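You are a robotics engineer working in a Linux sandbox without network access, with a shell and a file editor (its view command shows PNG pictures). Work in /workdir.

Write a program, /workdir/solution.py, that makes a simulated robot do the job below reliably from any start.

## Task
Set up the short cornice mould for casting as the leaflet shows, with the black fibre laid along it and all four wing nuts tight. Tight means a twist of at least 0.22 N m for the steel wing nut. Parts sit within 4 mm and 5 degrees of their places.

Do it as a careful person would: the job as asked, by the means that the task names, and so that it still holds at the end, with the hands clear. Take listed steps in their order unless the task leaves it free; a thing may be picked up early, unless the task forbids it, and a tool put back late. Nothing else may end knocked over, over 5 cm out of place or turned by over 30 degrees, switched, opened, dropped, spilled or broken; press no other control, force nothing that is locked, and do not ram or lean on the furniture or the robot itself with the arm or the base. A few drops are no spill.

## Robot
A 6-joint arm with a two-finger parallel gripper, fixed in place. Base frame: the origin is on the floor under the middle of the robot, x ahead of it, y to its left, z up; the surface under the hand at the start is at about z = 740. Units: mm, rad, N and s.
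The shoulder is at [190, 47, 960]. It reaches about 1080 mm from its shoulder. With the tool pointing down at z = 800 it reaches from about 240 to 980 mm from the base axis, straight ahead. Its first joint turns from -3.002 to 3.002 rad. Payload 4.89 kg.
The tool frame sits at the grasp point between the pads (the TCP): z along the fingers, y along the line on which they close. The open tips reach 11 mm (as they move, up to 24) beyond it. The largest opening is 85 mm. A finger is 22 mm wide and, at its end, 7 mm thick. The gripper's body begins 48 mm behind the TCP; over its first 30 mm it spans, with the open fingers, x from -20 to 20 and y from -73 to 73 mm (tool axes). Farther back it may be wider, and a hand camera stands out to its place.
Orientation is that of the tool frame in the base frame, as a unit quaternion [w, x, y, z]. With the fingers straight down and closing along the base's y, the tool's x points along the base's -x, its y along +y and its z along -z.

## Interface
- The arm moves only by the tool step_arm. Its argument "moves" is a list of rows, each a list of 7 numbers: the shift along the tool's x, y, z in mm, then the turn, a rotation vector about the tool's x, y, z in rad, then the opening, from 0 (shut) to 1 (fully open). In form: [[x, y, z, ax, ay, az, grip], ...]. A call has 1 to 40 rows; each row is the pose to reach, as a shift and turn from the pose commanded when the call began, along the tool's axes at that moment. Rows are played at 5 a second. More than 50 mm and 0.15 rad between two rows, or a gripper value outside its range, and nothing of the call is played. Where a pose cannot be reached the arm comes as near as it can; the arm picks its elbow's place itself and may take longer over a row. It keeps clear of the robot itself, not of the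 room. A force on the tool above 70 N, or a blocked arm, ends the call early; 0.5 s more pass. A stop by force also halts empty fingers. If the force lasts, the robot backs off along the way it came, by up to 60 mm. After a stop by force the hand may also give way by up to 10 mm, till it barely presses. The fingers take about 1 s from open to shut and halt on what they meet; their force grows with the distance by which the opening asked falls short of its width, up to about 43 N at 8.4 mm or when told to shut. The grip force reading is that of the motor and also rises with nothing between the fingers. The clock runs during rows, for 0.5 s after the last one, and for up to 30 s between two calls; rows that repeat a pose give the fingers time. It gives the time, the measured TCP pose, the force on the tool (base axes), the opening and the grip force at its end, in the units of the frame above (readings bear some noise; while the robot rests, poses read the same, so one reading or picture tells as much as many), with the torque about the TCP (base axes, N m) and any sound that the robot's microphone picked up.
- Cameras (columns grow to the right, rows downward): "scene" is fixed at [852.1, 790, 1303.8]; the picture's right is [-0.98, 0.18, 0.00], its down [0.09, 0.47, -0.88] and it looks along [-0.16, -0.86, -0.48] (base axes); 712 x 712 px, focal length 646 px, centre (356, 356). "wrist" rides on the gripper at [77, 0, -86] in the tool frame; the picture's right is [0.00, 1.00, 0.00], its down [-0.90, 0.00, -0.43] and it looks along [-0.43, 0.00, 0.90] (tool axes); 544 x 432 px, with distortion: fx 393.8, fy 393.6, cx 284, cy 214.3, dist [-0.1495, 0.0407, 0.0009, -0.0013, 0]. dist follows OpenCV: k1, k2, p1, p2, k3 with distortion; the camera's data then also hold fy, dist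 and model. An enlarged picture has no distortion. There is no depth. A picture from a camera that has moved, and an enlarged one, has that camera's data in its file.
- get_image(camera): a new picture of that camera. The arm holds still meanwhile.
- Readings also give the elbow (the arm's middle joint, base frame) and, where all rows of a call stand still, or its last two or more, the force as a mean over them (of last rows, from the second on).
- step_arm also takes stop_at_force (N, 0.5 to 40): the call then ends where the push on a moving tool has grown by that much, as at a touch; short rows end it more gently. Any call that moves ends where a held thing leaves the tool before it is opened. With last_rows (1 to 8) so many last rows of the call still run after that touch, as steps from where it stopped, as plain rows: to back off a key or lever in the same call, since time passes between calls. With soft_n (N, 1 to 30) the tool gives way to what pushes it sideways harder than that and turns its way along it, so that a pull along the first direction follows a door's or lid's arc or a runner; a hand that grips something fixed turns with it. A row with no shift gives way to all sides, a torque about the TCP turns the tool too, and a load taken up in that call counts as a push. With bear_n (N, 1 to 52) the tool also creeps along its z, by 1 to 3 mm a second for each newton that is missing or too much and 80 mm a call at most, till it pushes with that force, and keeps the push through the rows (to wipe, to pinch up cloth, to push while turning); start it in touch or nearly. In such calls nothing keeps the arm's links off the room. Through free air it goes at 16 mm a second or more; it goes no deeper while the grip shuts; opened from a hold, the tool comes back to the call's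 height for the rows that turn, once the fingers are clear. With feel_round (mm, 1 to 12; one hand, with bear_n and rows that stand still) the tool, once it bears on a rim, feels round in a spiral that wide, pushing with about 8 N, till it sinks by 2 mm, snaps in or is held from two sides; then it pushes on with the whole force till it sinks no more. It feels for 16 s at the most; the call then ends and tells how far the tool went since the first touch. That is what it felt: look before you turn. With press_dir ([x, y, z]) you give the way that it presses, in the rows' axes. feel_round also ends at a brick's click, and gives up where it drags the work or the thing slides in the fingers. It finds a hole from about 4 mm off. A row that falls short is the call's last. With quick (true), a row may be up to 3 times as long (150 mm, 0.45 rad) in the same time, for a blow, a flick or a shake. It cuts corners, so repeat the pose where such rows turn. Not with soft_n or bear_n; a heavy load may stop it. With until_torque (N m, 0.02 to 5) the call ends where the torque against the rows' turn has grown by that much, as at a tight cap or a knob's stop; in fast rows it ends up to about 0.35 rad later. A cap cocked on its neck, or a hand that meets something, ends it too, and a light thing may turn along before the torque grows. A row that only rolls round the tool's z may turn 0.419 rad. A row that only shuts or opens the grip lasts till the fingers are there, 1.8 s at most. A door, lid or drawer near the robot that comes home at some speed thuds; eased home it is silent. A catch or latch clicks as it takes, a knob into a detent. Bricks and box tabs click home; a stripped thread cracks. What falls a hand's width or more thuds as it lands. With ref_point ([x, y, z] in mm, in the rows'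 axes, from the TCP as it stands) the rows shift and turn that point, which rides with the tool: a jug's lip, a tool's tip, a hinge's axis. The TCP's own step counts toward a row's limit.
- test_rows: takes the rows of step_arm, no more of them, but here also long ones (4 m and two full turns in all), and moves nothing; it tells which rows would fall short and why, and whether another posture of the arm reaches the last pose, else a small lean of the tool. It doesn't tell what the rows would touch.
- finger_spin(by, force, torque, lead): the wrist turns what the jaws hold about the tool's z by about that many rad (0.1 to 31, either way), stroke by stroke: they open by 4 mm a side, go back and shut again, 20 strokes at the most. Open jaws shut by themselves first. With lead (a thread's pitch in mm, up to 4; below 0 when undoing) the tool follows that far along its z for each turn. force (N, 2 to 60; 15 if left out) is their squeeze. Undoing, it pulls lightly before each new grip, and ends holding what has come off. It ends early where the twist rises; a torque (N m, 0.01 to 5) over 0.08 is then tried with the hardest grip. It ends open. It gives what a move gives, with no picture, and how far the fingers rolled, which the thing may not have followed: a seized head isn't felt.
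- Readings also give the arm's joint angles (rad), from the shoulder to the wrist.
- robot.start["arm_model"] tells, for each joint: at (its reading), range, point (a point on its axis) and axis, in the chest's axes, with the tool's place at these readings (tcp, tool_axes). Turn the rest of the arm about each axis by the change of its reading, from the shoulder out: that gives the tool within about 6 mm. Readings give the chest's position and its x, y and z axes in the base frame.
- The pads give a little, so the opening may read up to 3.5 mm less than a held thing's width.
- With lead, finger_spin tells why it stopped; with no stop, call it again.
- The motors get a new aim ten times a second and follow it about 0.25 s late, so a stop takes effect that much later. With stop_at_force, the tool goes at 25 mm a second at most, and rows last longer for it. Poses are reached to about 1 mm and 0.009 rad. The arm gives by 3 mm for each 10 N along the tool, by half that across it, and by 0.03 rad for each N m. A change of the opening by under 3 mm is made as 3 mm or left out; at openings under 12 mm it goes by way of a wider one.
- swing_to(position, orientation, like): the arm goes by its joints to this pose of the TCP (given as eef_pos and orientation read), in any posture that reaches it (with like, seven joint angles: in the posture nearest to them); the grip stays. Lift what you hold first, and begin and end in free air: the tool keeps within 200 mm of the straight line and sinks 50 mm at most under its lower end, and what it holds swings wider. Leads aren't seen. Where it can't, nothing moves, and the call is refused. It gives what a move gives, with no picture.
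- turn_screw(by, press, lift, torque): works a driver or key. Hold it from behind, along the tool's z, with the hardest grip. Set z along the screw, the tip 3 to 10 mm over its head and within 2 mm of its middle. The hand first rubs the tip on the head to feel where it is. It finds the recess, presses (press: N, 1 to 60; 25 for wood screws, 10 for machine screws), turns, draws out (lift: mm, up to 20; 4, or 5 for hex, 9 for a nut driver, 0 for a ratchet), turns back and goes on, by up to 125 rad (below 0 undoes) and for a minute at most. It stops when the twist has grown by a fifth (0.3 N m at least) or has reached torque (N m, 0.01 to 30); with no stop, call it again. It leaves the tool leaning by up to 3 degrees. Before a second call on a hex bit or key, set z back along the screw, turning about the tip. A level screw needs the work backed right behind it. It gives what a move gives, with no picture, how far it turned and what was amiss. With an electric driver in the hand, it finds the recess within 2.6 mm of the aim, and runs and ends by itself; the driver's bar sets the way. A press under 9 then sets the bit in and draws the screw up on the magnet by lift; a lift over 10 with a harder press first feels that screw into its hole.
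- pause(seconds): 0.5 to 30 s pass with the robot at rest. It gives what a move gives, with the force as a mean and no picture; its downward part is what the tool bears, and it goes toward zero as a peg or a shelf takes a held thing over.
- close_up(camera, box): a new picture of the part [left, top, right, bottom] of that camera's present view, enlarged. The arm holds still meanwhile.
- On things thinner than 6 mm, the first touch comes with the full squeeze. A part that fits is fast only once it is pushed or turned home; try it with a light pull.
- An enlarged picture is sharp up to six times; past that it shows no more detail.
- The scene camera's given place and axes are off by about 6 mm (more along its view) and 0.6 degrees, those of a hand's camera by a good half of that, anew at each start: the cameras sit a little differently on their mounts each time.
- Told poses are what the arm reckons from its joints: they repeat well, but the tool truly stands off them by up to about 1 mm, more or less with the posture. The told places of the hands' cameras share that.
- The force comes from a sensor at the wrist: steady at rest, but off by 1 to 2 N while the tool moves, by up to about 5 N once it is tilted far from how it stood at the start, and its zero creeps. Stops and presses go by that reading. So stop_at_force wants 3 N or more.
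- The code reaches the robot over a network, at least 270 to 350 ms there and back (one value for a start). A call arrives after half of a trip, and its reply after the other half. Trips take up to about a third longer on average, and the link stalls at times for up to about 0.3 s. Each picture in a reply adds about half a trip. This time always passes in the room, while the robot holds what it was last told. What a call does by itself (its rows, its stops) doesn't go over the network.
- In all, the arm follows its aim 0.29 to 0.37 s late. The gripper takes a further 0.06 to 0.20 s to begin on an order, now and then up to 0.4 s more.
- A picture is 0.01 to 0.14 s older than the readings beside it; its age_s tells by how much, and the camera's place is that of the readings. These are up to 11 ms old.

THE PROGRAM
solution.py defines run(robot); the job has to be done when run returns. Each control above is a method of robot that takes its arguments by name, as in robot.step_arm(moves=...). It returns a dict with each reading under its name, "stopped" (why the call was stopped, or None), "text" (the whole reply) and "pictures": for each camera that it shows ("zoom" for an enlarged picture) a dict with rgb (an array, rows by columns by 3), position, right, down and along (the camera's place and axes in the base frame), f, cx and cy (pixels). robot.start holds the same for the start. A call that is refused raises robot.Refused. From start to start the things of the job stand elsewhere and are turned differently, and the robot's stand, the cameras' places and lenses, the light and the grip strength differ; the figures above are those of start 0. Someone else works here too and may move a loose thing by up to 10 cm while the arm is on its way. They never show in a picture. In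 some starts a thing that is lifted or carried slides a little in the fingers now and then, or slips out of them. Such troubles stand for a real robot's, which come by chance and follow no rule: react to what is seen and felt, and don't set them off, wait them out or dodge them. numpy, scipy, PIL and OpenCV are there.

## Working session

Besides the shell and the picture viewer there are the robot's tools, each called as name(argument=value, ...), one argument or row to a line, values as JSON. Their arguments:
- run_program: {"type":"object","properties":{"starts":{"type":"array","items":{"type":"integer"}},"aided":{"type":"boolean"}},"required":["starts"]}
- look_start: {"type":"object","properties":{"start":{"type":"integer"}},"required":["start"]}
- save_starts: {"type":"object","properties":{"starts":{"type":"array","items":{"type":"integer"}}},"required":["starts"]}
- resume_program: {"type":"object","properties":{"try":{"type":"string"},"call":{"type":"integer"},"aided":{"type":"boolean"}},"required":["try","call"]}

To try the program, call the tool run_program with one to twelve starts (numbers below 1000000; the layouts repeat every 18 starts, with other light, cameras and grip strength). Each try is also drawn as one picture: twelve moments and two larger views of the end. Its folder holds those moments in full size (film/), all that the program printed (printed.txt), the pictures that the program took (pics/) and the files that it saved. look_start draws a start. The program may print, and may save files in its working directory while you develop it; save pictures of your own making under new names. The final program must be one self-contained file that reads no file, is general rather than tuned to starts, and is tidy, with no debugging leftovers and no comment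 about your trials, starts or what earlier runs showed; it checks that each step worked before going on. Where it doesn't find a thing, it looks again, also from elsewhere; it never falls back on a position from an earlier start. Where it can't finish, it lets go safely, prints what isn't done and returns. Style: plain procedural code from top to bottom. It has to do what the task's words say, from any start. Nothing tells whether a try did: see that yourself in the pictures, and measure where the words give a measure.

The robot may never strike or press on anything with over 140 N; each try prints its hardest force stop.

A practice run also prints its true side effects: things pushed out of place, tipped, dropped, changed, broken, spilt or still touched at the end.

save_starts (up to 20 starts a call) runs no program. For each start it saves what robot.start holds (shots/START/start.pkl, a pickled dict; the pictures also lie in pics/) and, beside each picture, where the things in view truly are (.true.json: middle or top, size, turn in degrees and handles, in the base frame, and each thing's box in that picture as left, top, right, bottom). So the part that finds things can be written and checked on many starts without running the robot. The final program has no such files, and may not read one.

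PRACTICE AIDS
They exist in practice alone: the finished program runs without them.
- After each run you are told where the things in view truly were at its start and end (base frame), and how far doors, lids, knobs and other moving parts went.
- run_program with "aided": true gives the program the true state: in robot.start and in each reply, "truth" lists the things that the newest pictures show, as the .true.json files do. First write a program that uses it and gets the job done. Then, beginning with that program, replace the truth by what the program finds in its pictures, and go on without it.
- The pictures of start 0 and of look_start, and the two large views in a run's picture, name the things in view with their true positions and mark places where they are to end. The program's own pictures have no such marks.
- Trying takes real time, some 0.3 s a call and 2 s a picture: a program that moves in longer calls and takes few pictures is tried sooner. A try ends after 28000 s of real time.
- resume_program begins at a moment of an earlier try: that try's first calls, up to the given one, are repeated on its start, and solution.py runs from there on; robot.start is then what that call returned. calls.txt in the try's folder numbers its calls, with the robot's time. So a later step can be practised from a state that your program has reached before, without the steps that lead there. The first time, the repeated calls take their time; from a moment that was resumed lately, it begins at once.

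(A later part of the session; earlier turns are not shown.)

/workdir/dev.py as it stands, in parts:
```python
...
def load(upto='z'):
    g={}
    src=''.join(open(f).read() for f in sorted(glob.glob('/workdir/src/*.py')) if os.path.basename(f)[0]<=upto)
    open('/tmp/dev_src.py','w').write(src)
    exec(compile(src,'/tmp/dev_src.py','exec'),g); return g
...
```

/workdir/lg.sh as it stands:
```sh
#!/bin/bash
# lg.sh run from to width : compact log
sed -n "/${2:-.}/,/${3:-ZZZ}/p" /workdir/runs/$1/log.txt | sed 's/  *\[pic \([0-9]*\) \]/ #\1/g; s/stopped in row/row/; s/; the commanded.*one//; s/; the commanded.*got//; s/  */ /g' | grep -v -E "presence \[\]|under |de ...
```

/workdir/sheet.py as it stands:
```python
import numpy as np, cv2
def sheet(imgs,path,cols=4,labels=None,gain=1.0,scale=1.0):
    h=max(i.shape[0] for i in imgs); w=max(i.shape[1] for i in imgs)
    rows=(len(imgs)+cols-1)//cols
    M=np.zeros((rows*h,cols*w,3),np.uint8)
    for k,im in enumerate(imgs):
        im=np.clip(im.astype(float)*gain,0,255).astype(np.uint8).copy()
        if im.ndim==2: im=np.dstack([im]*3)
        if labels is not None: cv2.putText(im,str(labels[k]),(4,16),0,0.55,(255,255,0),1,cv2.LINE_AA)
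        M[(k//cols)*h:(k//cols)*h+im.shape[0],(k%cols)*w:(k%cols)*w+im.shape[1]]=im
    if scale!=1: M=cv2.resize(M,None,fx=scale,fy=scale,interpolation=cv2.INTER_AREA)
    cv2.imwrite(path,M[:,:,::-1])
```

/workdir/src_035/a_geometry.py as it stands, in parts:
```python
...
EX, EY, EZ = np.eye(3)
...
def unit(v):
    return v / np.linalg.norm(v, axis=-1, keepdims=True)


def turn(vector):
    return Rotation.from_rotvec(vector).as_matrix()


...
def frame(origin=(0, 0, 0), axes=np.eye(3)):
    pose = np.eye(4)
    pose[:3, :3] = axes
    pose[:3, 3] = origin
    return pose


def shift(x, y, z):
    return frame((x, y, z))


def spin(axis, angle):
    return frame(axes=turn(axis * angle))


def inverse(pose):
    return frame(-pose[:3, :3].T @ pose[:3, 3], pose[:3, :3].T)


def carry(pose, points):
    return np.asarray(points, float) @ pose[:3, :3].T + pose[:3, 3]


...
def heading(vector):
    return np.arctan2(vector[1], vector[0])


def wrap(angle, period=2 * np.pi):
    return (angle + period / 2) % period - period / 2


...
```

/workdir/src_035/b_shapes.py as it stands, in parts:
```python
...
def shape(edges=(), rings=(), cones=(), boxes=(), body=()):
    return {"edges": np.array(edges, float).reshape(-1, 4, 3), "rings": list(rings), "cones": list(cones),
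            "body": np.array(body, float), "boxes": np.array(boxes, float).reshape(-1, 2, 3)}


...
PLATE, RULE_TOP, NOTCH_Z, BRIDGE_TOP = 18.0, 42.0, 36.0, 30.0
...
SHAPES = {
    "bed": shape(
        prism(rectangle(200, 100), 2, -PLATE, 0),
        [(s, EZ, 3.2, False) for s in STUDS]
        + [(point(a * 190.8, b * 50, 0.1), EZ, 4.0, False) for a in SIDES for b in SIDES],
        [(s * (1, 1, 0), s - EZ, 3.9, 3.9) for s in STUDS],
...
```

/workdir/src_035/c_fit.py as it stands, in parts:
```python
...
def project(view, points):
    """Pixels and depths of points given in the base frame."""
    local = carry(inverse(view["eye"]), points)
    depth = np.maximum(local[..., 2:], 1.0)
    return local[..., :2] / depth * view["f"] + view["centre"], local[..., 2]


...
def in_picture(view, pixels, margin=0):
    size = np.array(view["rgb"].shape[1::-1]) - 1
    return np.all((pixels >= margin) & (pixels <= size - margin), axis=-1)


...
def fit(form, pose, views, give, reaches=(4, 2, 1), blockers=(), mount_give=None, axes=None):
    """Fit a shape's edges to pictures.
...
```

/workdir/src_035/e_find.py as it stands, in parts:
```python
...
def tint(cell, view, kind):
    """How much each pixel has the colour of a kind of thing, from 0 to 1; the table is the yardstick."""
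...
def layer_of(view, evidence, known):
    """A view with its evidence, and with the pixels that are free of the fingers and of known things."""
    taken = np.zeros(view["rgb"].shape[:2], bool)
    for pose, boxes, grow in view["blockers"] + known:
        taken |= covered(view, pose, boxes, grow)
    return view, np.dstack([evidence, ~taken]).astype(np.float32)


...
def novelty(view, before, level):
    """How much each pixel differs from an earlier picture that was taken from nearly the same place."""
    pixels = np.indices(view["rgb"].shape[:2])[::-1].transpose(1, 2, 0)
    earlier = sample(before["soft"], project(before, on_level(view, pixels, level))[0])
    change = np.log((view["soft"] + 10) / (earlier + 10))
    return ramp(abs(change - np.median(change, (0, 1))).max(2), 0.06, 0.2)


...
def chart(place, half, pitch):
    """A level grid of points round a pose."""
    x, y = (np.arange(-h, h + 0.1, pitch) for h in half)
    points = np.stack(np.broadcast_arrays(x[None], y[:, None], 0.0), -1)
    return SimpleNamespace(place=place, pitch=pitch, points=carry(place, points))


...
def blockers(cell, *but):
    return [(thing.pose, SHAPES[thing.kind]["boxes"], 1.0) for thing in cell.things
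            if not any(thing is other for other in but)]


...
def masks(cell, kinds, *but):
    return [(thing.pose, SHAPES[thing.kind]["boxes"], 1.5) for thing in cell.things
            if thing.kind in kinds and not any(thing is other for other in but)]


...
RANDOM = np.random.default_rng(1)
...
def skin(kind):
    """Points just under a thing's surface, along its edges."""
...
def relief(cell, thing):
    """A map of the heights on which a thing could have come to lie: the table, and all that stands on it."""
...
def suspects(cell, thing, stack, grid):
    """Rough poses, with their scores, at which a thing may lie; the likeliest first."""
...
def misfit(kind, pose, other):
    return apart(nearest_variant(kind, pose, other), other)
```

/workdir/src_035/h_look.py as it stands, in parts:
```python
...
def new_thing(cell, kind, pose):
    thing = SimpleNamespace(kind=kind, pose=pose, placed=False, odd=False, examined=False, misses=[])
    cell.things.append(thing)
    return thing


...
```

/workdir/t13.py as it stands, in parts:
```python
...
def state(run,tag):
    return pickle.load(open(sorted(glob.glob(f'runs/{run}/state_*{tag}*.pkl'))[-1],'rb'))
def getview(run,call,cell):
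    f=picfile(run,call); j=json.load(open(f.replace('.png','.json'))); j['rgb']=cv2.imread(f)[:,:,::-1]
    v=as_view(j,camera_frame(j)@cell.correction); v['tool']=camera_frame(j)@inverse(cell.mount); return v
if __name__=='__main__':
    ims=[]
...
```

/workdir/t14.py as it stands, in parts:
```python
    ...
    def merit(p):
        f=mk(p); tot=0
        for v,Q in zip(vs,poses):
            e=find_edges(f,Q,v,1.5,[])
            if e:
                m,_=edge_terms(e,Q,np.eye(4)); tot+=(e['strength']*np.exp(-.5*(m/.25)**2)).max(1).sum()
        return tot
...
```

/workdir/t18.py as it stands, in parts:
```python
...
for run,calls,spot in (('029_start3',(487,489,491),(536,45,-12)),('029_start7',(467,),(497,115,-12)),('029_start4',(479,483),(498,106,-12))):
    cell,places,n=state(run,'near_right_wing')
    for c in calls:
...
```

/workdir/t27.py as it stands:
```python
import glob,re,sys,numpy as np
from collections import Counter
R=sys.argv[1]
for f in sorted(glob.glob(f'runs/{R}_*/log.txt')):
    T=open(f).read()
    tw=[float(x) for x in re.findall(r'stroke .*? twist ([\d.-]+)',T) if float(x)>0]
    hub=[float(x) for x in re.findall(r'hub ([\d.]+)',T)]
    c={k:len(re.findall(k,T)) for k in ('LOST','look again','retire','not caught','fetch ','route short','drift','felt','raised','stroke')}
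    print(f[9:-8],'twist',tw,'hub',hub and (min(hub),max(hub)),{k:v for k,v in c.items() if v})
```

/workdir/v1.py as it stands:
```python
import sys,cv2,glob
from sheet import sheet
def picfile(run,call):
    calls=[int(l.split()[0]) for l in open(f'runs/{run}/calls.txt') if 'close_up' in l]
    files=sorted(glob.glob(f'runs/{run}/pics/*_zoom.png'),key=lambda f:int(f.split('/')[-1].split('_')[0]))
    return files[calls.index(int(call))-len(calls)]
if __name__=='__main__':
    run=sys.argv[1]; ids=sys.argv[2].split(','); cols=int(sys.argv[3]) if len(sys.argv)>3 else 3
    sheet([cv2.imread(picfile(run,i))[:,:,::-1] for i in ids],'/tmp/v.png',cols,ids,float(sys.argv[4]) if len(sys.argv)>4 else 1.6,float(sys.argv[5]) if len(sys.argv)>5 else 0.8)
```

View /tmp/v.png

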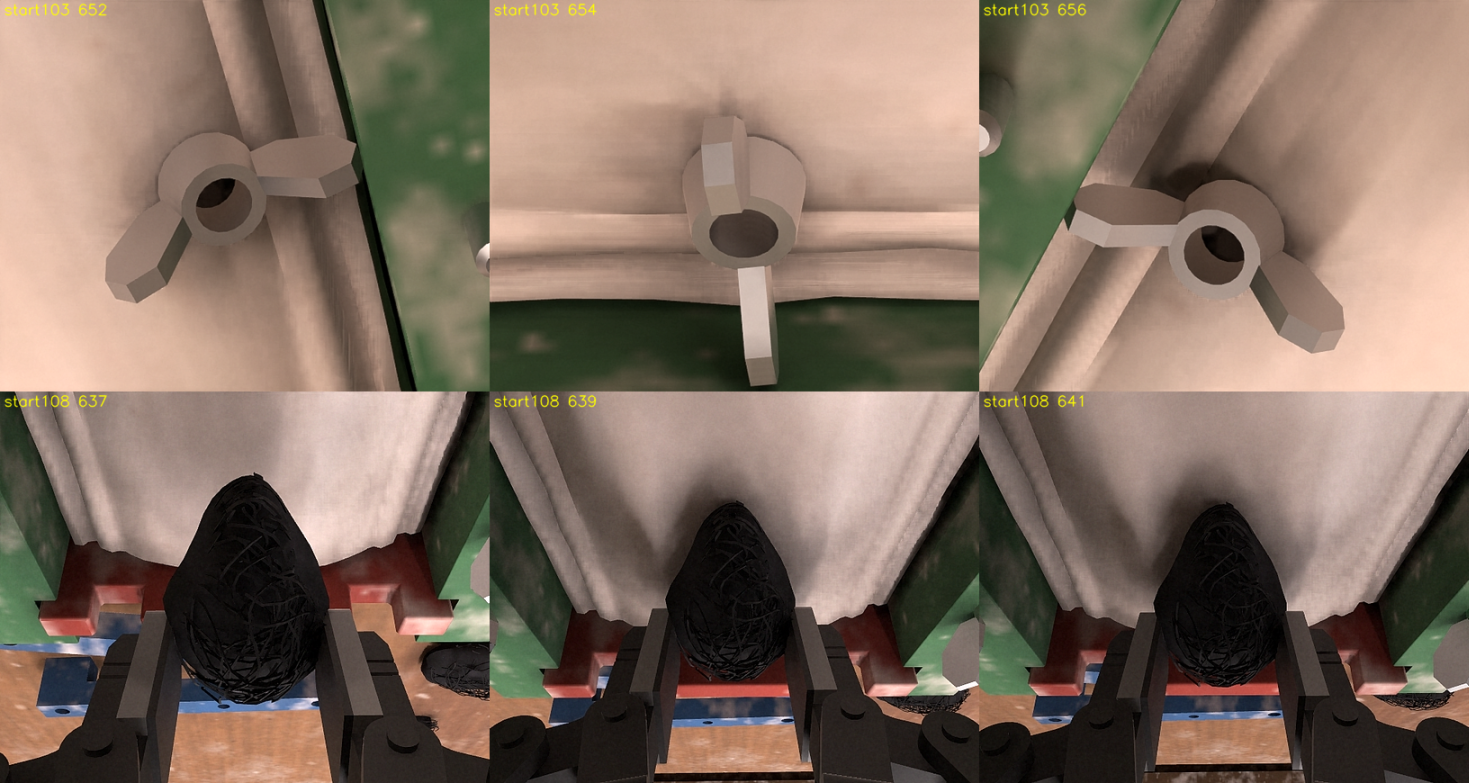

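```bash
cd /workdir && ./lg.sh 035_start103 'far_left_wing' 'far_right_wing' 150 | grep -v -E "in hand|hub|stroke|pull" | head -60
```

```text
== far_left_wing_nut call 115 t=224 cpu=24
 #117 #119 #121 #123 #125 #127 pick nut cost 2.8 at [ 369.8 -201.2 -10.6] open 61 lean 0.0 G [-0. 16.3 15.1] [ 0. -1. -0.]
 #130 refit nut 0.95 [-0.2 0.4 -0.2] [ 0. -2.7 -0. ]
 down True [ 0. -0.3 -0.1] [0.5 0.2 0.4]
 shut 40.7 32.4 [0.2 0.2 0.3]
 lower 0.3 [-0.3 -0.4 0.6] [-1.5 0.7 2.4] [-0. -0.1 -0.1] False
 pick nut cost 2.7 at [ 0.3 -74.4 42. ] open 53 lean 0.0 G [ 0. 0. 29.5] [ 0. 0. -1.]
 #147 refit nut 0.96 [0.1 1.6 0.5] [ 0.1 -0. -4.7]
 down True [-0.4 -0.1 -0.3] [0.5 0. 0.4]
 shut 40.7 32.1 [0.3 0.1 0.3]
 STOPPED 155 row 16: the held thing left the tool
 LOST nut 0.0 [-70.5 41.1 77.5]
 look again nut
 #158 #160 #162 suspect [ -50.8 -258.6 1.3] 0.33
 #164 #166 #168 recognise nut [(0.38, 0.28), (0.34, 0.24), (0.35, 0.27), (0.36, 0.26), (0.27, 0.19), (0.37, 0.26), (0.24, 0.17), (0.28, 0.21), (0.31, 
 seen 0.28 [ -48.2 -281.4 5.9] up [-0.38, -0.4, -0.83] yaw 10
 suspect [-178.6 -130.6 -0.8] 0.23
 #170 #172 #174 #176 #178 #180 suspect [-64.2 36.8 23.7] 0.93
 #182 #184 #186 recognise nut [(0.84, 0.38), (0.84, 0.38), (0.84, 0.4), (0.92, 0.48), (0.83, 0.39), (0.98, 0.54), (0.99, 0.55), (0.86, 0.41), (0.85, 0
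 seen 0.55 [-58.8 33.7 25.4] up [0.39, -0.04, 0.92] yaw -78
 #188 #190 #192 #194 #196 #198 #200 #202 #204 #206 suspect [-652.7 243.6 5.3] 0.58
 recognise nut [(0.28, 0.0), (0.28, 0.0), (0.28, 0.0), (0.28, 0.0), (0.27, 0.0), (0.27, 0.0), (0.27, 0.0), (0.27, 0.0), (0.27, 0.0), (0.27, 0.0), (0.2
 seen 0.0 [-677.6 246.6 -5.6] up [-0.89, 0.08, 0.44] yaw 23
 suspect [-659.8 -257.4 6.6] 0.54
 #208 #210 #212 recognise nut [(0.42, 0.27), (0.32, 0.18), (-0.02, 0.32), (0.46, 0.29), (0.37, 0.27), (0.37, 0.25), (0.27, 0.23), (0.32, 0.27), (0.48,
 seen 0.32 [-668.4 -257. -0.1] up [0.37, 0.72, -0.59] yaw 110
 suspect [-657. 77.6 -9.4] 0.52
 #214 #216 #218 recognise nut [(0.45, 0.3), (0.36, 0.25), (0.43, 0.32), (0.43, 0.28), (0.32, 0.21), (0.36, 0.2), (0.35, 0.2), (0.34, 0.21), (0.25, 0.1
 seen 0.3 [-643.4 90.1 -2.1] up [0.82, 0.5, 0.28] yaw 40
 suspect [-565.7 -3.2 -7.4] 0.5
 #220 #222 #224 recognise nut [(0.28, 0.07), (0.29, 0.05), (0.3, 0.06), (0.26, 0.03), (0.3, 0.06), (0.25, 0.03), (0.28, 0.06), (0.3, 0.06), (0.33, 0.1
 seen 0.12 [-579.2 -12.4 5. ] up [0.8, -0.28, -0.53] yaw -51
 #226 #228 #230 #232 #234 #236 #238 #240 #242 #244 suspect [-354.2 51.1 5.7] 0.78
 #246 #248 #250 recognise nut [(0.75, 0.4), (0.68, 0.38), (0.89, 0.54), (0.79, 0.45), (0.9, 0.54), (0.77, 0.44), (0.76, 0.44), (0.62, 0.38), (0.79, 0.
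 seen 0.54 [-352.4 52.6 7.8] up [-1.0, -0.05, 0.03] yaw 58
 suspect [531.5 -80.4 3.4] 0.72
 #252 #254 #256 recognise nut [(0.63, 0.31), (0.79, 0.44), (0.79, 0.49), (0.66, 0.31), (0.76, 0.42), (0.53, 0.25), (0.57, 0.29), (0.59, 0.3), (0.82, 0
 seen 0.46 [541.4 -88.1 5.2] up [-0.98, 0.12, -0.14] yaw -49
 suspect [-259.8 132.6 6.7] 0.7
 #258 #260 #262 recognise nut [(0.73, 0.45), (0.71, 0.45), (0.66, 0.42), (0.78, 0.5), (0.67, 0.42), (0.75, 0.46), (0.69, 0.42), (0.57, 0.29), (0.71, 0
 seen 0.5 [-265.6 128. 5.1] up [0.95, -0.3, 0.05] yaw -145
 suspect [ 492.8 -193.5 9.5] 0.69
 #264 #266 #268 recognise nut [(0.83, 0.51), (0.68, 0.35), (0.71, 0.39), (0.78, 0.46), (0.73, 0.41), (0.72, 0.39), (0.73, 0.43), (0.72, 0.47), (0.63, 
 seen 0.51 [ 503.4 -192.4 -0.8] up [0.86, 0.02, 0.51] yaw 101
 pick nut cost 2.8 at [ 314.7 -141. -9.9] open 61 lean 0.0 G [ 0. 16.3 15.1] [-0. -1. -0.]
 #271 refit nut 0.95 [-0.2 0.3 -0.1] [ 0.1 3.1 -0.1]
 down True [ 0.8 0.1 -0.1] [ 0. -0.2 0.1]
 shut 40.7 32.2 [ 0.1 -0.1 -0.1]
 SLID nut 280 0.77 [-0. 2.1 -0.4] [-103.9 -78.7 32.8]
 lower 0.3 [ 0.5 1.3 -0.1] [-1.1 -0.5 0.9] [ 0.1 -0.1 0.1] True
 pick nut cost 2.7 at [ -0.5 -76.2 42. ] open 53 lean 0.0 G [ 0. 0. 29.5] [ 0. 0. -1.]
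 #288 refit nut 0.97 [0.6 1.5 0.5] [ 0.1 -0.1 -56.6]
 down True [-0.1 0.4 0. ] [ 0. -0.1 0.3]
 shut 40.7 33.2 [-0.1 0.1 0.5]
 nut over [-0.2 -0.2 5.8] j6 -2.798
 lower -4 [-0.3 -0. 0.7] [0.2 0.3 0.6] [-0. 0. 0.] True
 pressed 0.7016082632945881 [0.1 0.1 2.2]
 turned [-0.2 -0.1 -0.7] [ 1. -0. 3.7] [-0. -0. 0.1]
 tighten 0.2 0.17 14.1
 tighten 0.3 0.29 14.1
```

```bash
cd /workdir && grep -h "SLID" runs/03[135]_*/log.txt | sed 's/  */ /g' | grep -v " wad " | awk '$4>0.8' | cut -c1-100 | head -70; echo; grep -c "SLID wad" runs/03[35]_*/log.txt | tr '\n' ' ' | sed 's/runs\///g; s/\/log.txt//g'; python3 t27.py 035
```

```text
 SLID stop 574 0.98 [ 1.8 -1.6 -1.9] [ -2.6 -22.4 0.1]
 SLID stop 621 0.99 [ 2.3 -0.4 -1.6] [ -4.5 -27.2 -0.9]
 SLID lath 749 1.0 [ 0.2 -0.2 -3.1] [ 3.6 11.1 0.7]
 SLID pin 869 0.96 [-3. 1.9 -6.2] [ 17. -38.1 -1.8]
 SLID lath 710 1.0 [ 0.1 -0.1 -2.6] [ 1.7 11.8 -0.5]
 SLID lath 733 1.0 [ 0.1 -0.1 -2.7] [ 1.5 -17.9 3.3]
 SLID pin 950 0.95 [ 2.1 -0.5 1.5] [ 8.5 12.6 -0.3]
 SLID pin 979 0.95 [ 5.1 2.8 -9.4] [ -0.7 -38.7 5.2]
 SLID nut 268 0.98 [-1.7 -1.6 1.3] [137.5 30.1 18.9]
 SLID nut 327 0.94 [-1.3 -1.4 1.1] [125.2 22.7 -13.3]
 SLID nut 647 0.87 [-0.1 -1.4 2.6] [ -89.2 -47. -109.6]
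 SLID stop 778 0.87 [-0.1 -0.2 -3. ] [ 0.9 -8.5 -0.4]
 SLID pin 1122 0.91 [-0.5 2.2 -0.2] [-80.8 29.7 0.3]
 SLID pin 1130 0.91 [-5.2 -4.6 1.7] [-76.1 -6.5 -1.2]
 SLID lath 695 1.0 [-0.1 -0.1 -2.6] [ 1.9 -8.6 -1. ]
 SLID pin 787 0.95 [-0.7 -2.7 -4.2] [-0.6 -3.4 -0. ]
 SLID nut 211 0.92 [ 1.7 -0.5 2. ] [12.2 6.8 -2.9]
 SLID nut 54 0.94 [-0.6 0.4 0.5] [-0.1 0.1 62.7]
 SLID nut 54 0.95 [-0.3 0.5 0.3] [-0.1 -0.2 60.4]
 SLID nut 57 0.96 [-0. 0.7 -0.1] [-0.4 -0.5 59. ]
 SLID nut 84 0.88 [-10.4 2.1 4.2] [ -0.2 -18.4 75.7]
 SLID nut 84 0.89 [-1.4 1.3 -0.4] [ 0.8 -7.2 89.2]
 SLID nut 87 1.0 [ 6.1 2. -3.9] [ 6.2 -7. 55.3]
 SLID stop 650 0.94 [ 0.8 0.9 -3.3] [ -0.3 -47.9 0.3]
 SLID nut 114 1.0 [-0.3 -0.1 -3.9] [-259.2 2.8 1.3]
 SLID nut 337 0.95 [ 0.9 -0. -0.2] [-51.9 -39.6 16.2]
 SLID bridge 788 0.88 [-8.1 9.3 1.1] [ 6.7 27.3 -0.2]
 SLID pin 1051 0.97 [ 0.2 -0.2 -0.6] [ -3.7 -65.8 0.3]
 SLID pin 1051 0.99 [ 0.2 -0.2 -0.5] [ -3.6 -64.1 0.3]
 SLID pin 1124 0.98 [ 1.7 0.7 -2. ] [12. 10.6 0.3]
 SLID rule 98 0.9 [ 5.3 2.9 -0.2] [ 6.6 -2.8 -1.3]
 SLID lath 979 0.97 [-0.6 0.6 -3.4] [-10.5 -38.2 -2.7]
 SLID lath 999 1.0 [ 0.3 -0.4 -2.9] [ 5.9 -6.5 2.3]
 SLID pin 1086 0.92 [ 15.2 -15.1 7.5] [ -0.1 -458.3 -3.5]
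 SLID pin 1245 1.0 [-5.9 -5.2 7.4] [-91.7 -14.6 0.1]
 SLID lath 1422 0.97 [-0.7 -0.9 -1.8] [ 14.7 -106.8 -8.5]
 SLID lath 1424 0.9 [-0. -0.2 -1.2] [-3.1 58.4 6.4]
 SLID lath 1501 1.0 [-1. -0.4 -4.7] [-13.9 -19.2 1.1]
 SLID lath 750 1.0 [ 0.1 -0.1 -2.6] [ 2.4 0.6 -2.1]
 SLID pin 890 0.94 [14.3 12.8 0.3] [ 251.3 -267.4 -3.1]
 SLID pin 890 1.0 [15.7 13.9 2.2] [ 279.4 -291.4 -3. ]
 SLID nut 576 0.84 [-2.7 0.3 -0.5] [-62.3 74.9 -51.6]
 SLID nut 113 0.94 [-1.5 0.3 2.2] [18.1 3.4 -1.2]
 SLID nut 329 0.94 [-0. -2.2 1.8] [ 6.4 8.8 -3.1]
 SLID pin 809 0.92 [ 1.9 -0.1 -2.5] [-8.1 5.4 0.1]
 SLID pin 810 1.0 [-1.7 -1.6 1.4] [-97.2 -2.1 0.3]
 SLID pin 839 1.0 [-0.4 -0.6 -3.2] [ 23. -13.2 -0.4]
 SLID stop 590 0.99 [-7.7 7.9 4.2] [ -3.2 322.3 -0.7]
 SLID nut 88 0.93 [-4.9 2. 2. ] [ 3.7 -14.6 25.2]
 SLID nut 88 0.92 [-6.9 0.8 2.9] [ 1.3 -6.5 65.4]
 SLID nut 91 0.87 [-1. 0.4 -0.1] [-0.1 -2.7 64.3]
 SLID nut 93 0.91 [-4.7 5.5 -3.8] [ -0.2 -4.4 -43.6]
 SLID rule 65 0.97 [-1.9 -1.9 2.2] [ 1.9 18.4 35.6]
 SLID rule 57 0.94 [ 0.6 -0.4 -4.3] [ 4.1 17.7 2.4]
 SLID nut 109 0.99 [-1.3 -0.3 -8.6] [-398.7 3.5 -1.4]
 SLID stop 570 0.94 [-0.2 -0.2 -4.3] [-0.7 1.7 -0.8]
 SLID lath 680 1.0 [ 0.2 -0.3 -2.7] [ 4.4 -8. -0.4]
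 SLID pin 772 0.94 [ 2.8 -0.2 -2.3] [-23.1 8.8 -0.5]
 SLID pin 843 0.93 [3.3 3.6 0.4] [ 116.5 -119.8 0.3]
 SLID pin 100 0.89 [ 0.2 -0.9 -0. ] [-47.1 20.8 0.1]
 SLID pin 100 0.89 [ 0.2 -0.8 -0. ] [-45.6 20.9 0.1]
 SLID pin 103 1.0 [ 0.2 -0.8 -0.4] [-50.8 19.4 0. ]
 SLID nut 194 0.98 [-1.2 0.3 -0.2] [-66.7 -42.3 -15.9]
 SLID nut 567 1.0 [ -0.4 0.3 -10.3] [-497.2 -0.5 1.5]
 SLID nut 112 1.0 [-2.4 2.5 1.1] [ 3.7 14.1 -104. ]
 SLID nut 112 1.0 [-2.5 2.5 0.3] [ 4. 13.8 -104.4]
 SLID nut 115 1.0 [-2.7 2.7 0. ] [ 4.6 10.6 -68.3]
 SLID nut 433 0.86 [1.3 1.7 2.7] [17.2 19.2 -8.7]
 SLID bridge 727 0.96 [ 0.1 2.3 -2.5] [ 9.6 27.4 6.9]
 SLID pin 923 0.91 [-0.5 0.7 3.2] [26.5 10. -0.2]

033_start72:6 033_start73:3 033_start74:6 033_start75:1 033_start76:3 033_start77:13 033_start79:0 033_start81:3 033_start85:1 033_start86:4 033_start87:2 033_start88:7 035_start100:0 035_start103:0 035_start108:6 035_start113:6 035_start115:1 035_start117:0 035_start90:3 035_start91:5 035_start95:4 035_start97:1 035_start98:7 035_start99:0 start100 twist [0.44, 0.43, 0.49, 0.43] hub (14.0, 15.3) {'drift': 1, 'felt': 2, 'stroke': 32}
start103 twist [0.44, 0.43, 0.45] hub (14.1, 15.2) {'LOST': 1, 'look again': 2, 'not caught': 1, 'fetch ': 1, 'drift': 3, 'stroke': 24}
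start108 twist [0.42, 0.44, 0.43, 0.45] hub (13.9, 15.1) {'LOST': 1, 'look again': 1, 'fetch ': 1, 'drift': 4, 'felt': 3, 'stroke': 32}
start113 twist [0.49, 0.46, 0.42, 0.42] hub (14.0, 15.2) {'look again': 2, 'fetch ': 3, 'drift': 7, 'felt': 1, 'stroke': 32}
start115 twist [0.04, 0.44, 0.42, 0.5, 0.46] hub (15.0, 15.3) {'drift': 4, 'felt': 2, 'stroke': 32}
start117 twist [0.5, 0.48, 0.48, 0.47] hub (13.9, 15.1) {'drift': 6, 'felt': 2, 'stroke': 32}
start90 twist [0.43, 0.47, 0.46, 0.44] hub (13.9, 15.3) {'fetch ': 1, 'drift': 2, 'felt': 3, 'stroke': 32}
start91 twist [0.44, 0.44, 0.44, 0.43] hub (14.0, 15.2) {'LOST': 2, 'look again': 4, 'retire': 1, 'fetch ': 4, 'drift': 5, 'felt': 1, 'stroke': 32}
start95 twist [0.5, 0.44, 0.46, 0.44] hub (14.0, 15.2) {'look again': 4, 'retire': 1, 'fetch ': 4, 'stroke': 32}
start97 twist [0.45, 0.44, 0.48, 0.43] hub (14.7, 15.2) {'drift': 2, 'raised': 1, 'stroke': 32}
start98 twist [0.42, 0.42, 0.49, 0.45] hub (14.0, 15.3) {'LOST': 1, 'look again': 3, 'retire': 2, 'fetch ': 4, 'drift': 4, 'felt': 1, 'stroke': 32}
start99 twist [0.43, 0.43, 0.52, 0.44] hub (14.0, 15.2) {'LOST': 2, 'look again': 2, 'drift': 5, 'felt': 3, 'stroke': 32}
```

```bash
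cd /workdir && cat > t32.py <<'E'
import glob,re,sys,numpy as np
np.set_printoptions(suppress=True,precision=1,linewidth=200)
def vec(s): return np.array([float(x) for x in s.split()])
rows=[]
for f in sorted(glob.glob('runs/03[35]_*/log.txt')):
    seq=None
    for l in open(f):
        if 'pick wad' in l: seq=[]; depth=None; G=re.findall(r'\[([^\]]*)\]',l)[-1]
        elif seq is not None and 'depth error' in l: seq=[]; depth=float(l.split()[-1])
        elif seq is not None and 'in hand wad' in l:
            m=re.search(r'in hand wad ([\d.]+) \[([^\]]*)\] \[([^\]]*)\]',l); seq.append((float(m[1]),vec(m[2]),vec(m[3])))
        elif seq is not None and 'inspect' in l and 'wad' in l:
            m=re.search(r'wad ([\d.]+) \[([^\]]*)\] \[([^\]]*)\]',l)
            t=sum(s[1] for s in seq); r=sum(s[2] for s in seq)
            rows.append((t,vec(m[2]),r,vec(m[3])))
            if np.linalg.norm(t)>2.5 or np.linalg.norm(vec(m[2])[:2])>2.2 or abs(vec(m[3])[2])>2.5: print(f[5:-8],'depth',round(depth,1),'corr',t,r,'| insp',m[1],vec(m[2]),vec(m[3]))
            seq=None
A=np.array(rows); print(len(A),'rms',np.sqrt((A**2).mean(0)))
E
python3 t32.py
```

```text
033_start72 depth 1.1 corr [3.5 0.2 1. ] [  0.6 105.3 -13.9] | insp 0.96 [-1.3 -1.1  2.4] [-0.8 -0.6  1.6]
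033_start75 depth -0.8 corr [ 5.2 -0.7  1.9] [  2.7 -14.1  16.5] | insp 0.94 [-2.5 -0.4  2.5] [-4.  -0.6 -0.2]
033_start81 depth 2.8 corr [ 2.1 -1.2 -0.7] [  5.4  12.2 -16.5] | insp 0.88 [-5.3  0.1  0.2] [4.6 3.7 2. ]
033_start86 depth -1.3 corr [0.6 0.  0.7] [ 0.   2.4 20.8] | insp 0.92 [2.8 2.7 1.9] [-4.4 -2.6  0. ]
035_start117 depth 0.1 corr [ 2.  -1.   0.1] [  5.7 -10.9 -11.9] | insp 0.84 [-2.4  1.   0.6] [6.3 3.1 1.9]
035_start99 depth -1.8 corr [ 0.6 -0.4 -0. ] [  2.2 -14.  -11.8] | insp 0.84 [-2.2  0.4  0.4] [5.  3.4 1.8]
66 rms [[ 1.1  0.5  0.8]
 [ 1.1  0.6  1.8]
 [ 2.  34.8 13.4]
 [ 1.8  1.5  0.7]]
```

```bash
cd /workdir && cat dev.py | head -40 && cat > t33.py <<'E'
from t13 import *
import time
run='035_start103'
cell,places,n=state(run,'near_right_wing')
true=carry(inverse(cell.bed.pose),[474,697,794]); print('true mid',true,'yaw',-127-np.degrees(heading(cell.bed.pose[:3,0])))
thing=new_thing(cell,'nut',cell.bed.pose@shift(0,0,-18)); cell.relief=relief(cell,thing)
for mould_calls,close_calls in (((640,642,644,646,648,650),(652,654,656)),((170,172,174,176,178,180),(182,184,186))):
    views=[(getview(run,c,cell),b) for c,b in zip(mould_calls,cell.before)]
    stack=[layer_of(view, novelty(view, before, cell.bed.pose[2, 3] + 25) * (0.3 + 0.7 * tint(cell, view, "nut")), masks(cell, ("nut",), thing)) for view, before in views]
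    S=suspects(cell,thing,stack,chart(cell.bed.pose @ shift(0, 0, -PLATE), (240, 140), 2.5))
    guess=S[0][0]; B=inverse(cell.bed.pose)
    print('guess mid',carry(B@guess,skin('nut').mean(0)),S[0][1])
    close=[getview(run,c,cell) for c in close_calls]
    p=cell.bed.pose@frame(true-9.5*EZ)@spin(EZ,np.radians(-127)-heading(cell.bed.pose[:3,0]))
    t=time.time(); p,s,_=fit(SHAPES['nut'],p,close,(4,4,4,.2,.2,.2),(5,3,2,1),blockers(cell,thing)); print('truth fit',s,carry(B@p,skin('nut').mean(0)),(B@p)[:3,2],time.time()-t)
    pickle.dump((cell,thing,guess,stack,close,p),open(f'/tmp/nut{close_calls[0]}.pkl','wb'))
    ims=[]
    for v,l in stack:
        u=project(v,p[:3,3])[0].astype(int); 
        if in_picture(v,u,40): ims+= [v['rgb'][u[1]-40:u[1]+40,u[0]-40:u[0]+40], np.repeat((l[u[1]-40:u[1]+40,u[0]-40:u[0]+40,:1]*255).astype(np.uint8),3,2)]
sheet(ims,'/tmp/v.png',6,None,1,3)
E
python3 t33.py
```

```text
import glob,pickle,os,sys,json,time
import numpy as np,cv2
from sheet import sheet
def load(upto='z'):
    g={}
    src=''.join(open(f).read() for f in sorted(glob.glob('/workdir/src/*.py')) if os.path.basename(f)[0]<=upto)
    open('/tmp/dev_src.py','w').write(src)
    exec(compile(src,'/tmp/dev_src.py','exec'),g); return g
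def draw(g,view,items,gain=1.3):
    im=np.clip(view['rgb']*gain,0,255).astype(np.uint8).copy()
    for form,pose in items:
        if isinstance(form,str): form=g['SHAPES'][form]
        eye=g['carry'](g['inverse'](pose),view['eye'][:3,3])
        if not len(form['edges']) and not form['rings']:
            form=g['shape']([e for b in form['boxes'] for e in g['prism']([(b[0,0],b[0,1]),(b[1,0],b[0,1]),(b[1,0],b[1,1]),(b[0,0],b[1,1])],2,b[0,2],b[1,2])])
        P,_=g['outline'](form,eye,np.clip(8*np.linalg.norm(eye)/view['f'],0.7,6))
        u,d=g['project'](view,g['carry'](pose,P))
        for x,y in u[(d>20)&g['in_picture'](view,u)]: cv2.circle(im,(int(x*16),int(y*16)),12,(0,255,255),-1,cv2.LINE_AA,4)
    return im
def data(g,L):
    D=pickle.load(open(f'/workdir/data/{L}.pkl','rb'))
    for k in ('first','cal','survey','leaf'):
        for v in D[k]: v['soft']=cv2.GaussianBlur(v['rgb'].astype(np.float32),(0,0),0.8)
    D['scene']['soft']=cv2.GaussianBlur(D['scene']['rgb'].astype(np.float32),(0,0),0.8)
    return D
def truth(L): return json.load(open(f'/workdir/shots/{L}/pics/000_scene.true.json'))['things']
KIND={'green side rule':'rule','red end stop':'stop','pine lath':'lath','blue bridge':'bridge','fibre wad':'wad','brass pin':'pin','steel wing nut':'nut'}
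def true_poses(g,things):
    out=[]
    for t in things:
        k=KIND.get(t['name'])
        if k is None: continue
        yaw=np.radians(t['yaw'])+(np.pi/2 if k in('stop','bridge') else 0)
        out.append((k,g['frame']([t['centre'][0],t['centre'][1],t['foot_top_z'][0]],g['turn'](g['EZ']*yaw)),t))
    return out
def d0(g):
    V=pickle.load(open('/workdir/d0.pkl','rb'))
    C=g['frame']([1.06,0.22,-4.36],g['turn'](np.array([0,0.48,0.33])/300))
    return [dict(g['as_view'](v['pic'],g['camera_frame'](v['pic'])@C),tag=v['tag']) for v in V]
true mid [-57.58  38.62  35.87] yaw -82.05540349719155
guess mid [-56.87  37.8   27.94] 0.9334761500358582
truth fit 0.9525641025641025 [-58.36  37.8   35.61] [-0.    0.29  0.96] 0.12199258804321289
guess mid [-57.62  37.01  26.97] 0.9336017966270447
truth fit 0.8409669211195929 [-58.14  37.57  35.39] [-0.01  0.29  0.96] 0.12294983863830566
```

```bash
cd /workdir && cat > t34.py <<'E'
from t13 import *
import time
def creases(view):
    smooth = cv2.GaussianBlur(view["soft"], (0, 0), 1.5)
    slopes = np.stack([cv2.Sobel(smooth, -1, 1, 0), cv2.Sobel(smooth, -1, 0, 1)]) * 2
    steps = cv2.Canny(*slopes.astype(np.int16), LO, HI, L2gradient=True) > 0
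    across = np.arctan2(2 * np.sum(slopes[0] * slopes[1], -1), np.sum(slopes[0] ** 2 - slopes[1] ** 2, -1)) / 2
    return np.array([cv2.distanceTransform(np.uint8(~steps | (abs(wrap(across - k * np.pi / 8, np.pi)) > 0.3)), cv2.DIST_L2, 3)
                     for k in range(8)]),steps
def wire(kind):
    form=SHAPES[kind]; parts=[]
    for a,b,one,other in form['edges']:
        count=int(np.linalg.norm(b-a)/5)+1
        if np.linalg.norm(b-a)>3.5: parts+=[(a+(k+.5)/count*(b-a),unit(b-a),one,other) for k in range(count)]
    for centre,axis,radius,hollow in form['rings']:
        for spoke in turn(np.outer(np.arange(10)*np.pi/5,EZ))@EX:
            parts.append((centre+radius*spoke,np.cross(axis,spoke),axis,axis if hollow else spoke))
    return np.array(parts)
def agreement(fields,parts,poses,reach):
    total=0
    flat=poses.reshape(-1,4,4)
    spots,ways,one,other=np.einsum('nij,mkj->knmi',flat[:,:3,:3],parts)
    spots=spots+flat[:,None,:3,3]
    for view,field in fields:
        pixels,depth=project(view,spots)
        along=project(view,spots+ways)[0]-pixels
        sight=view['eye'][:3,3]-spots
        seen=np.maximum(np.sum(one*sight,-1),np.sum(other*sight,-1))>0
        x,y=np.clip(pixels.round(),0,np.array(field.shape[:0:-1])-1).astype(int).transpose(2,0,1)
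        miss=field[np.round(np.arctan2(along[...,0],-along[...,1])*8/np.pi).astype(int)%8,y,x]*depth/view['f']
        total=total+np.sum(seen/(1+(miss/reach)**2),1)/seen.sum(1)
    return (total/len(fields)).reshape(poses.shape[:-2])
def climb2(merit, points, poses, strides):
    centre = frame(points.mean(0))
    spread = points.var(0)
    levers = np.sqrt(spread.sum() - spread)
    for stride in strides:
        steps = np.tile(np.eye(4), (40, 1, 1))
        change = RANDOM.normal(size=(39, 6)) * stride * (RANDOM.random((39, 6)) < 0.5)
        steps[1:, :3, :3], steps[1:, :3, 3] = turn(np.clip(change[:, 3:] / levers, -0.7, 0.7)), change[:, :3]
        trials = poses[:, None] @ (centre @ steps @ inverse(centre))
        scores = merit(trials,stride)
        poses = trials[np.arange(len(poses)), scores.argmax(1)]
    order = np.argsort(-scores.max(1))
    return poses[order], scores.max(1)[order]
if __name__=='__main__':
  LO,HI=12,24
  ims=[]
  for c in (652,182):
    cell,thing,guess,stack,close,p=pickle.load(open(f'/tmp/nut{c}.pkl','rb'))
    C=[creases(v) for v in close]; ims+=[np.repeat(s[...,None],3,2).astype(np.uint8)*255 for f,s in C]
    fields=[(v,f) for v,(f,s) in zip(close,C)]; parts=wire('nut'); points=skin('nut'); centre=frame(points.mean(0))
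    print(len(parts),'true',agreement(fields,parts,p[None],0.7))
    for rep in range(4):
        t=time.time()
        poses=np.array([guess@centre@frame(axes=a)@inverse(centre) for a in Rotation.from_quat(RANDOM.normal(size=(84,4))).as_matrix()])
        poses,sc=climb2(lambda q,s:agreement(fields,parts,q,0.5+s/3),points,poses,np.geomspace(6,0.6,24))
        print(np.round(sc[:6],2),[k for k,q in enumerate(poses) if misfit('nut',q,p)[0]<3 and misfit('nut',q,p)[1]<0.3],round(time.time()-t,1))
  sheet(ims,'/tmp/v.png',3,None,1,0.8)
E
python3 t34.py
```

```text
92 true [0.84]
[0.83 0.83 0.82 0.82 0.82 0.82] [0, 1, 2, 3, 4, 5, 6, 7, 8, 9, 10] 7.4
[0.83 0.83 0.83 0.82 0.82 0.81] [0, 1, 2, 3, 4, 5, 6] 7.7
[0.84 0.84 0.83 0.83 0.83 0.83] [0, 1, 2, 3, 4, 5, 6, 7, 8, 9, 10, 11, 12, 13] 7.5
[0.83 0.83 0.83 0.83 0.82 0.81] [0, 1, 2, 3, 4, 5, 6, 7, 8, 9, 10, 11] 7.0
92 true [0.81]
[0.81 0.81 0.81 0.8  0.79 0.79] [0, 1, 2, 3, 4, 5, 6, 7] 7.6
[0.81 0.81 0.81 0.8  0.8  0.8 ] [0, 1, 2, 3, 4, 5, 6, 7, 8, 9, 10, 11] 7.4
[0.81 0.81 0.8  0.8  0.8  0.8 ] [0, 1, 2, 3, 4, 5, 6, 7, 8, 9, 10, 11, 12] 7.2
[0.81 0.81 0.81 0.8  0.8  0.8 ] [0, 1, 2, 3, 4, 5, 6, 7] 7.2
```

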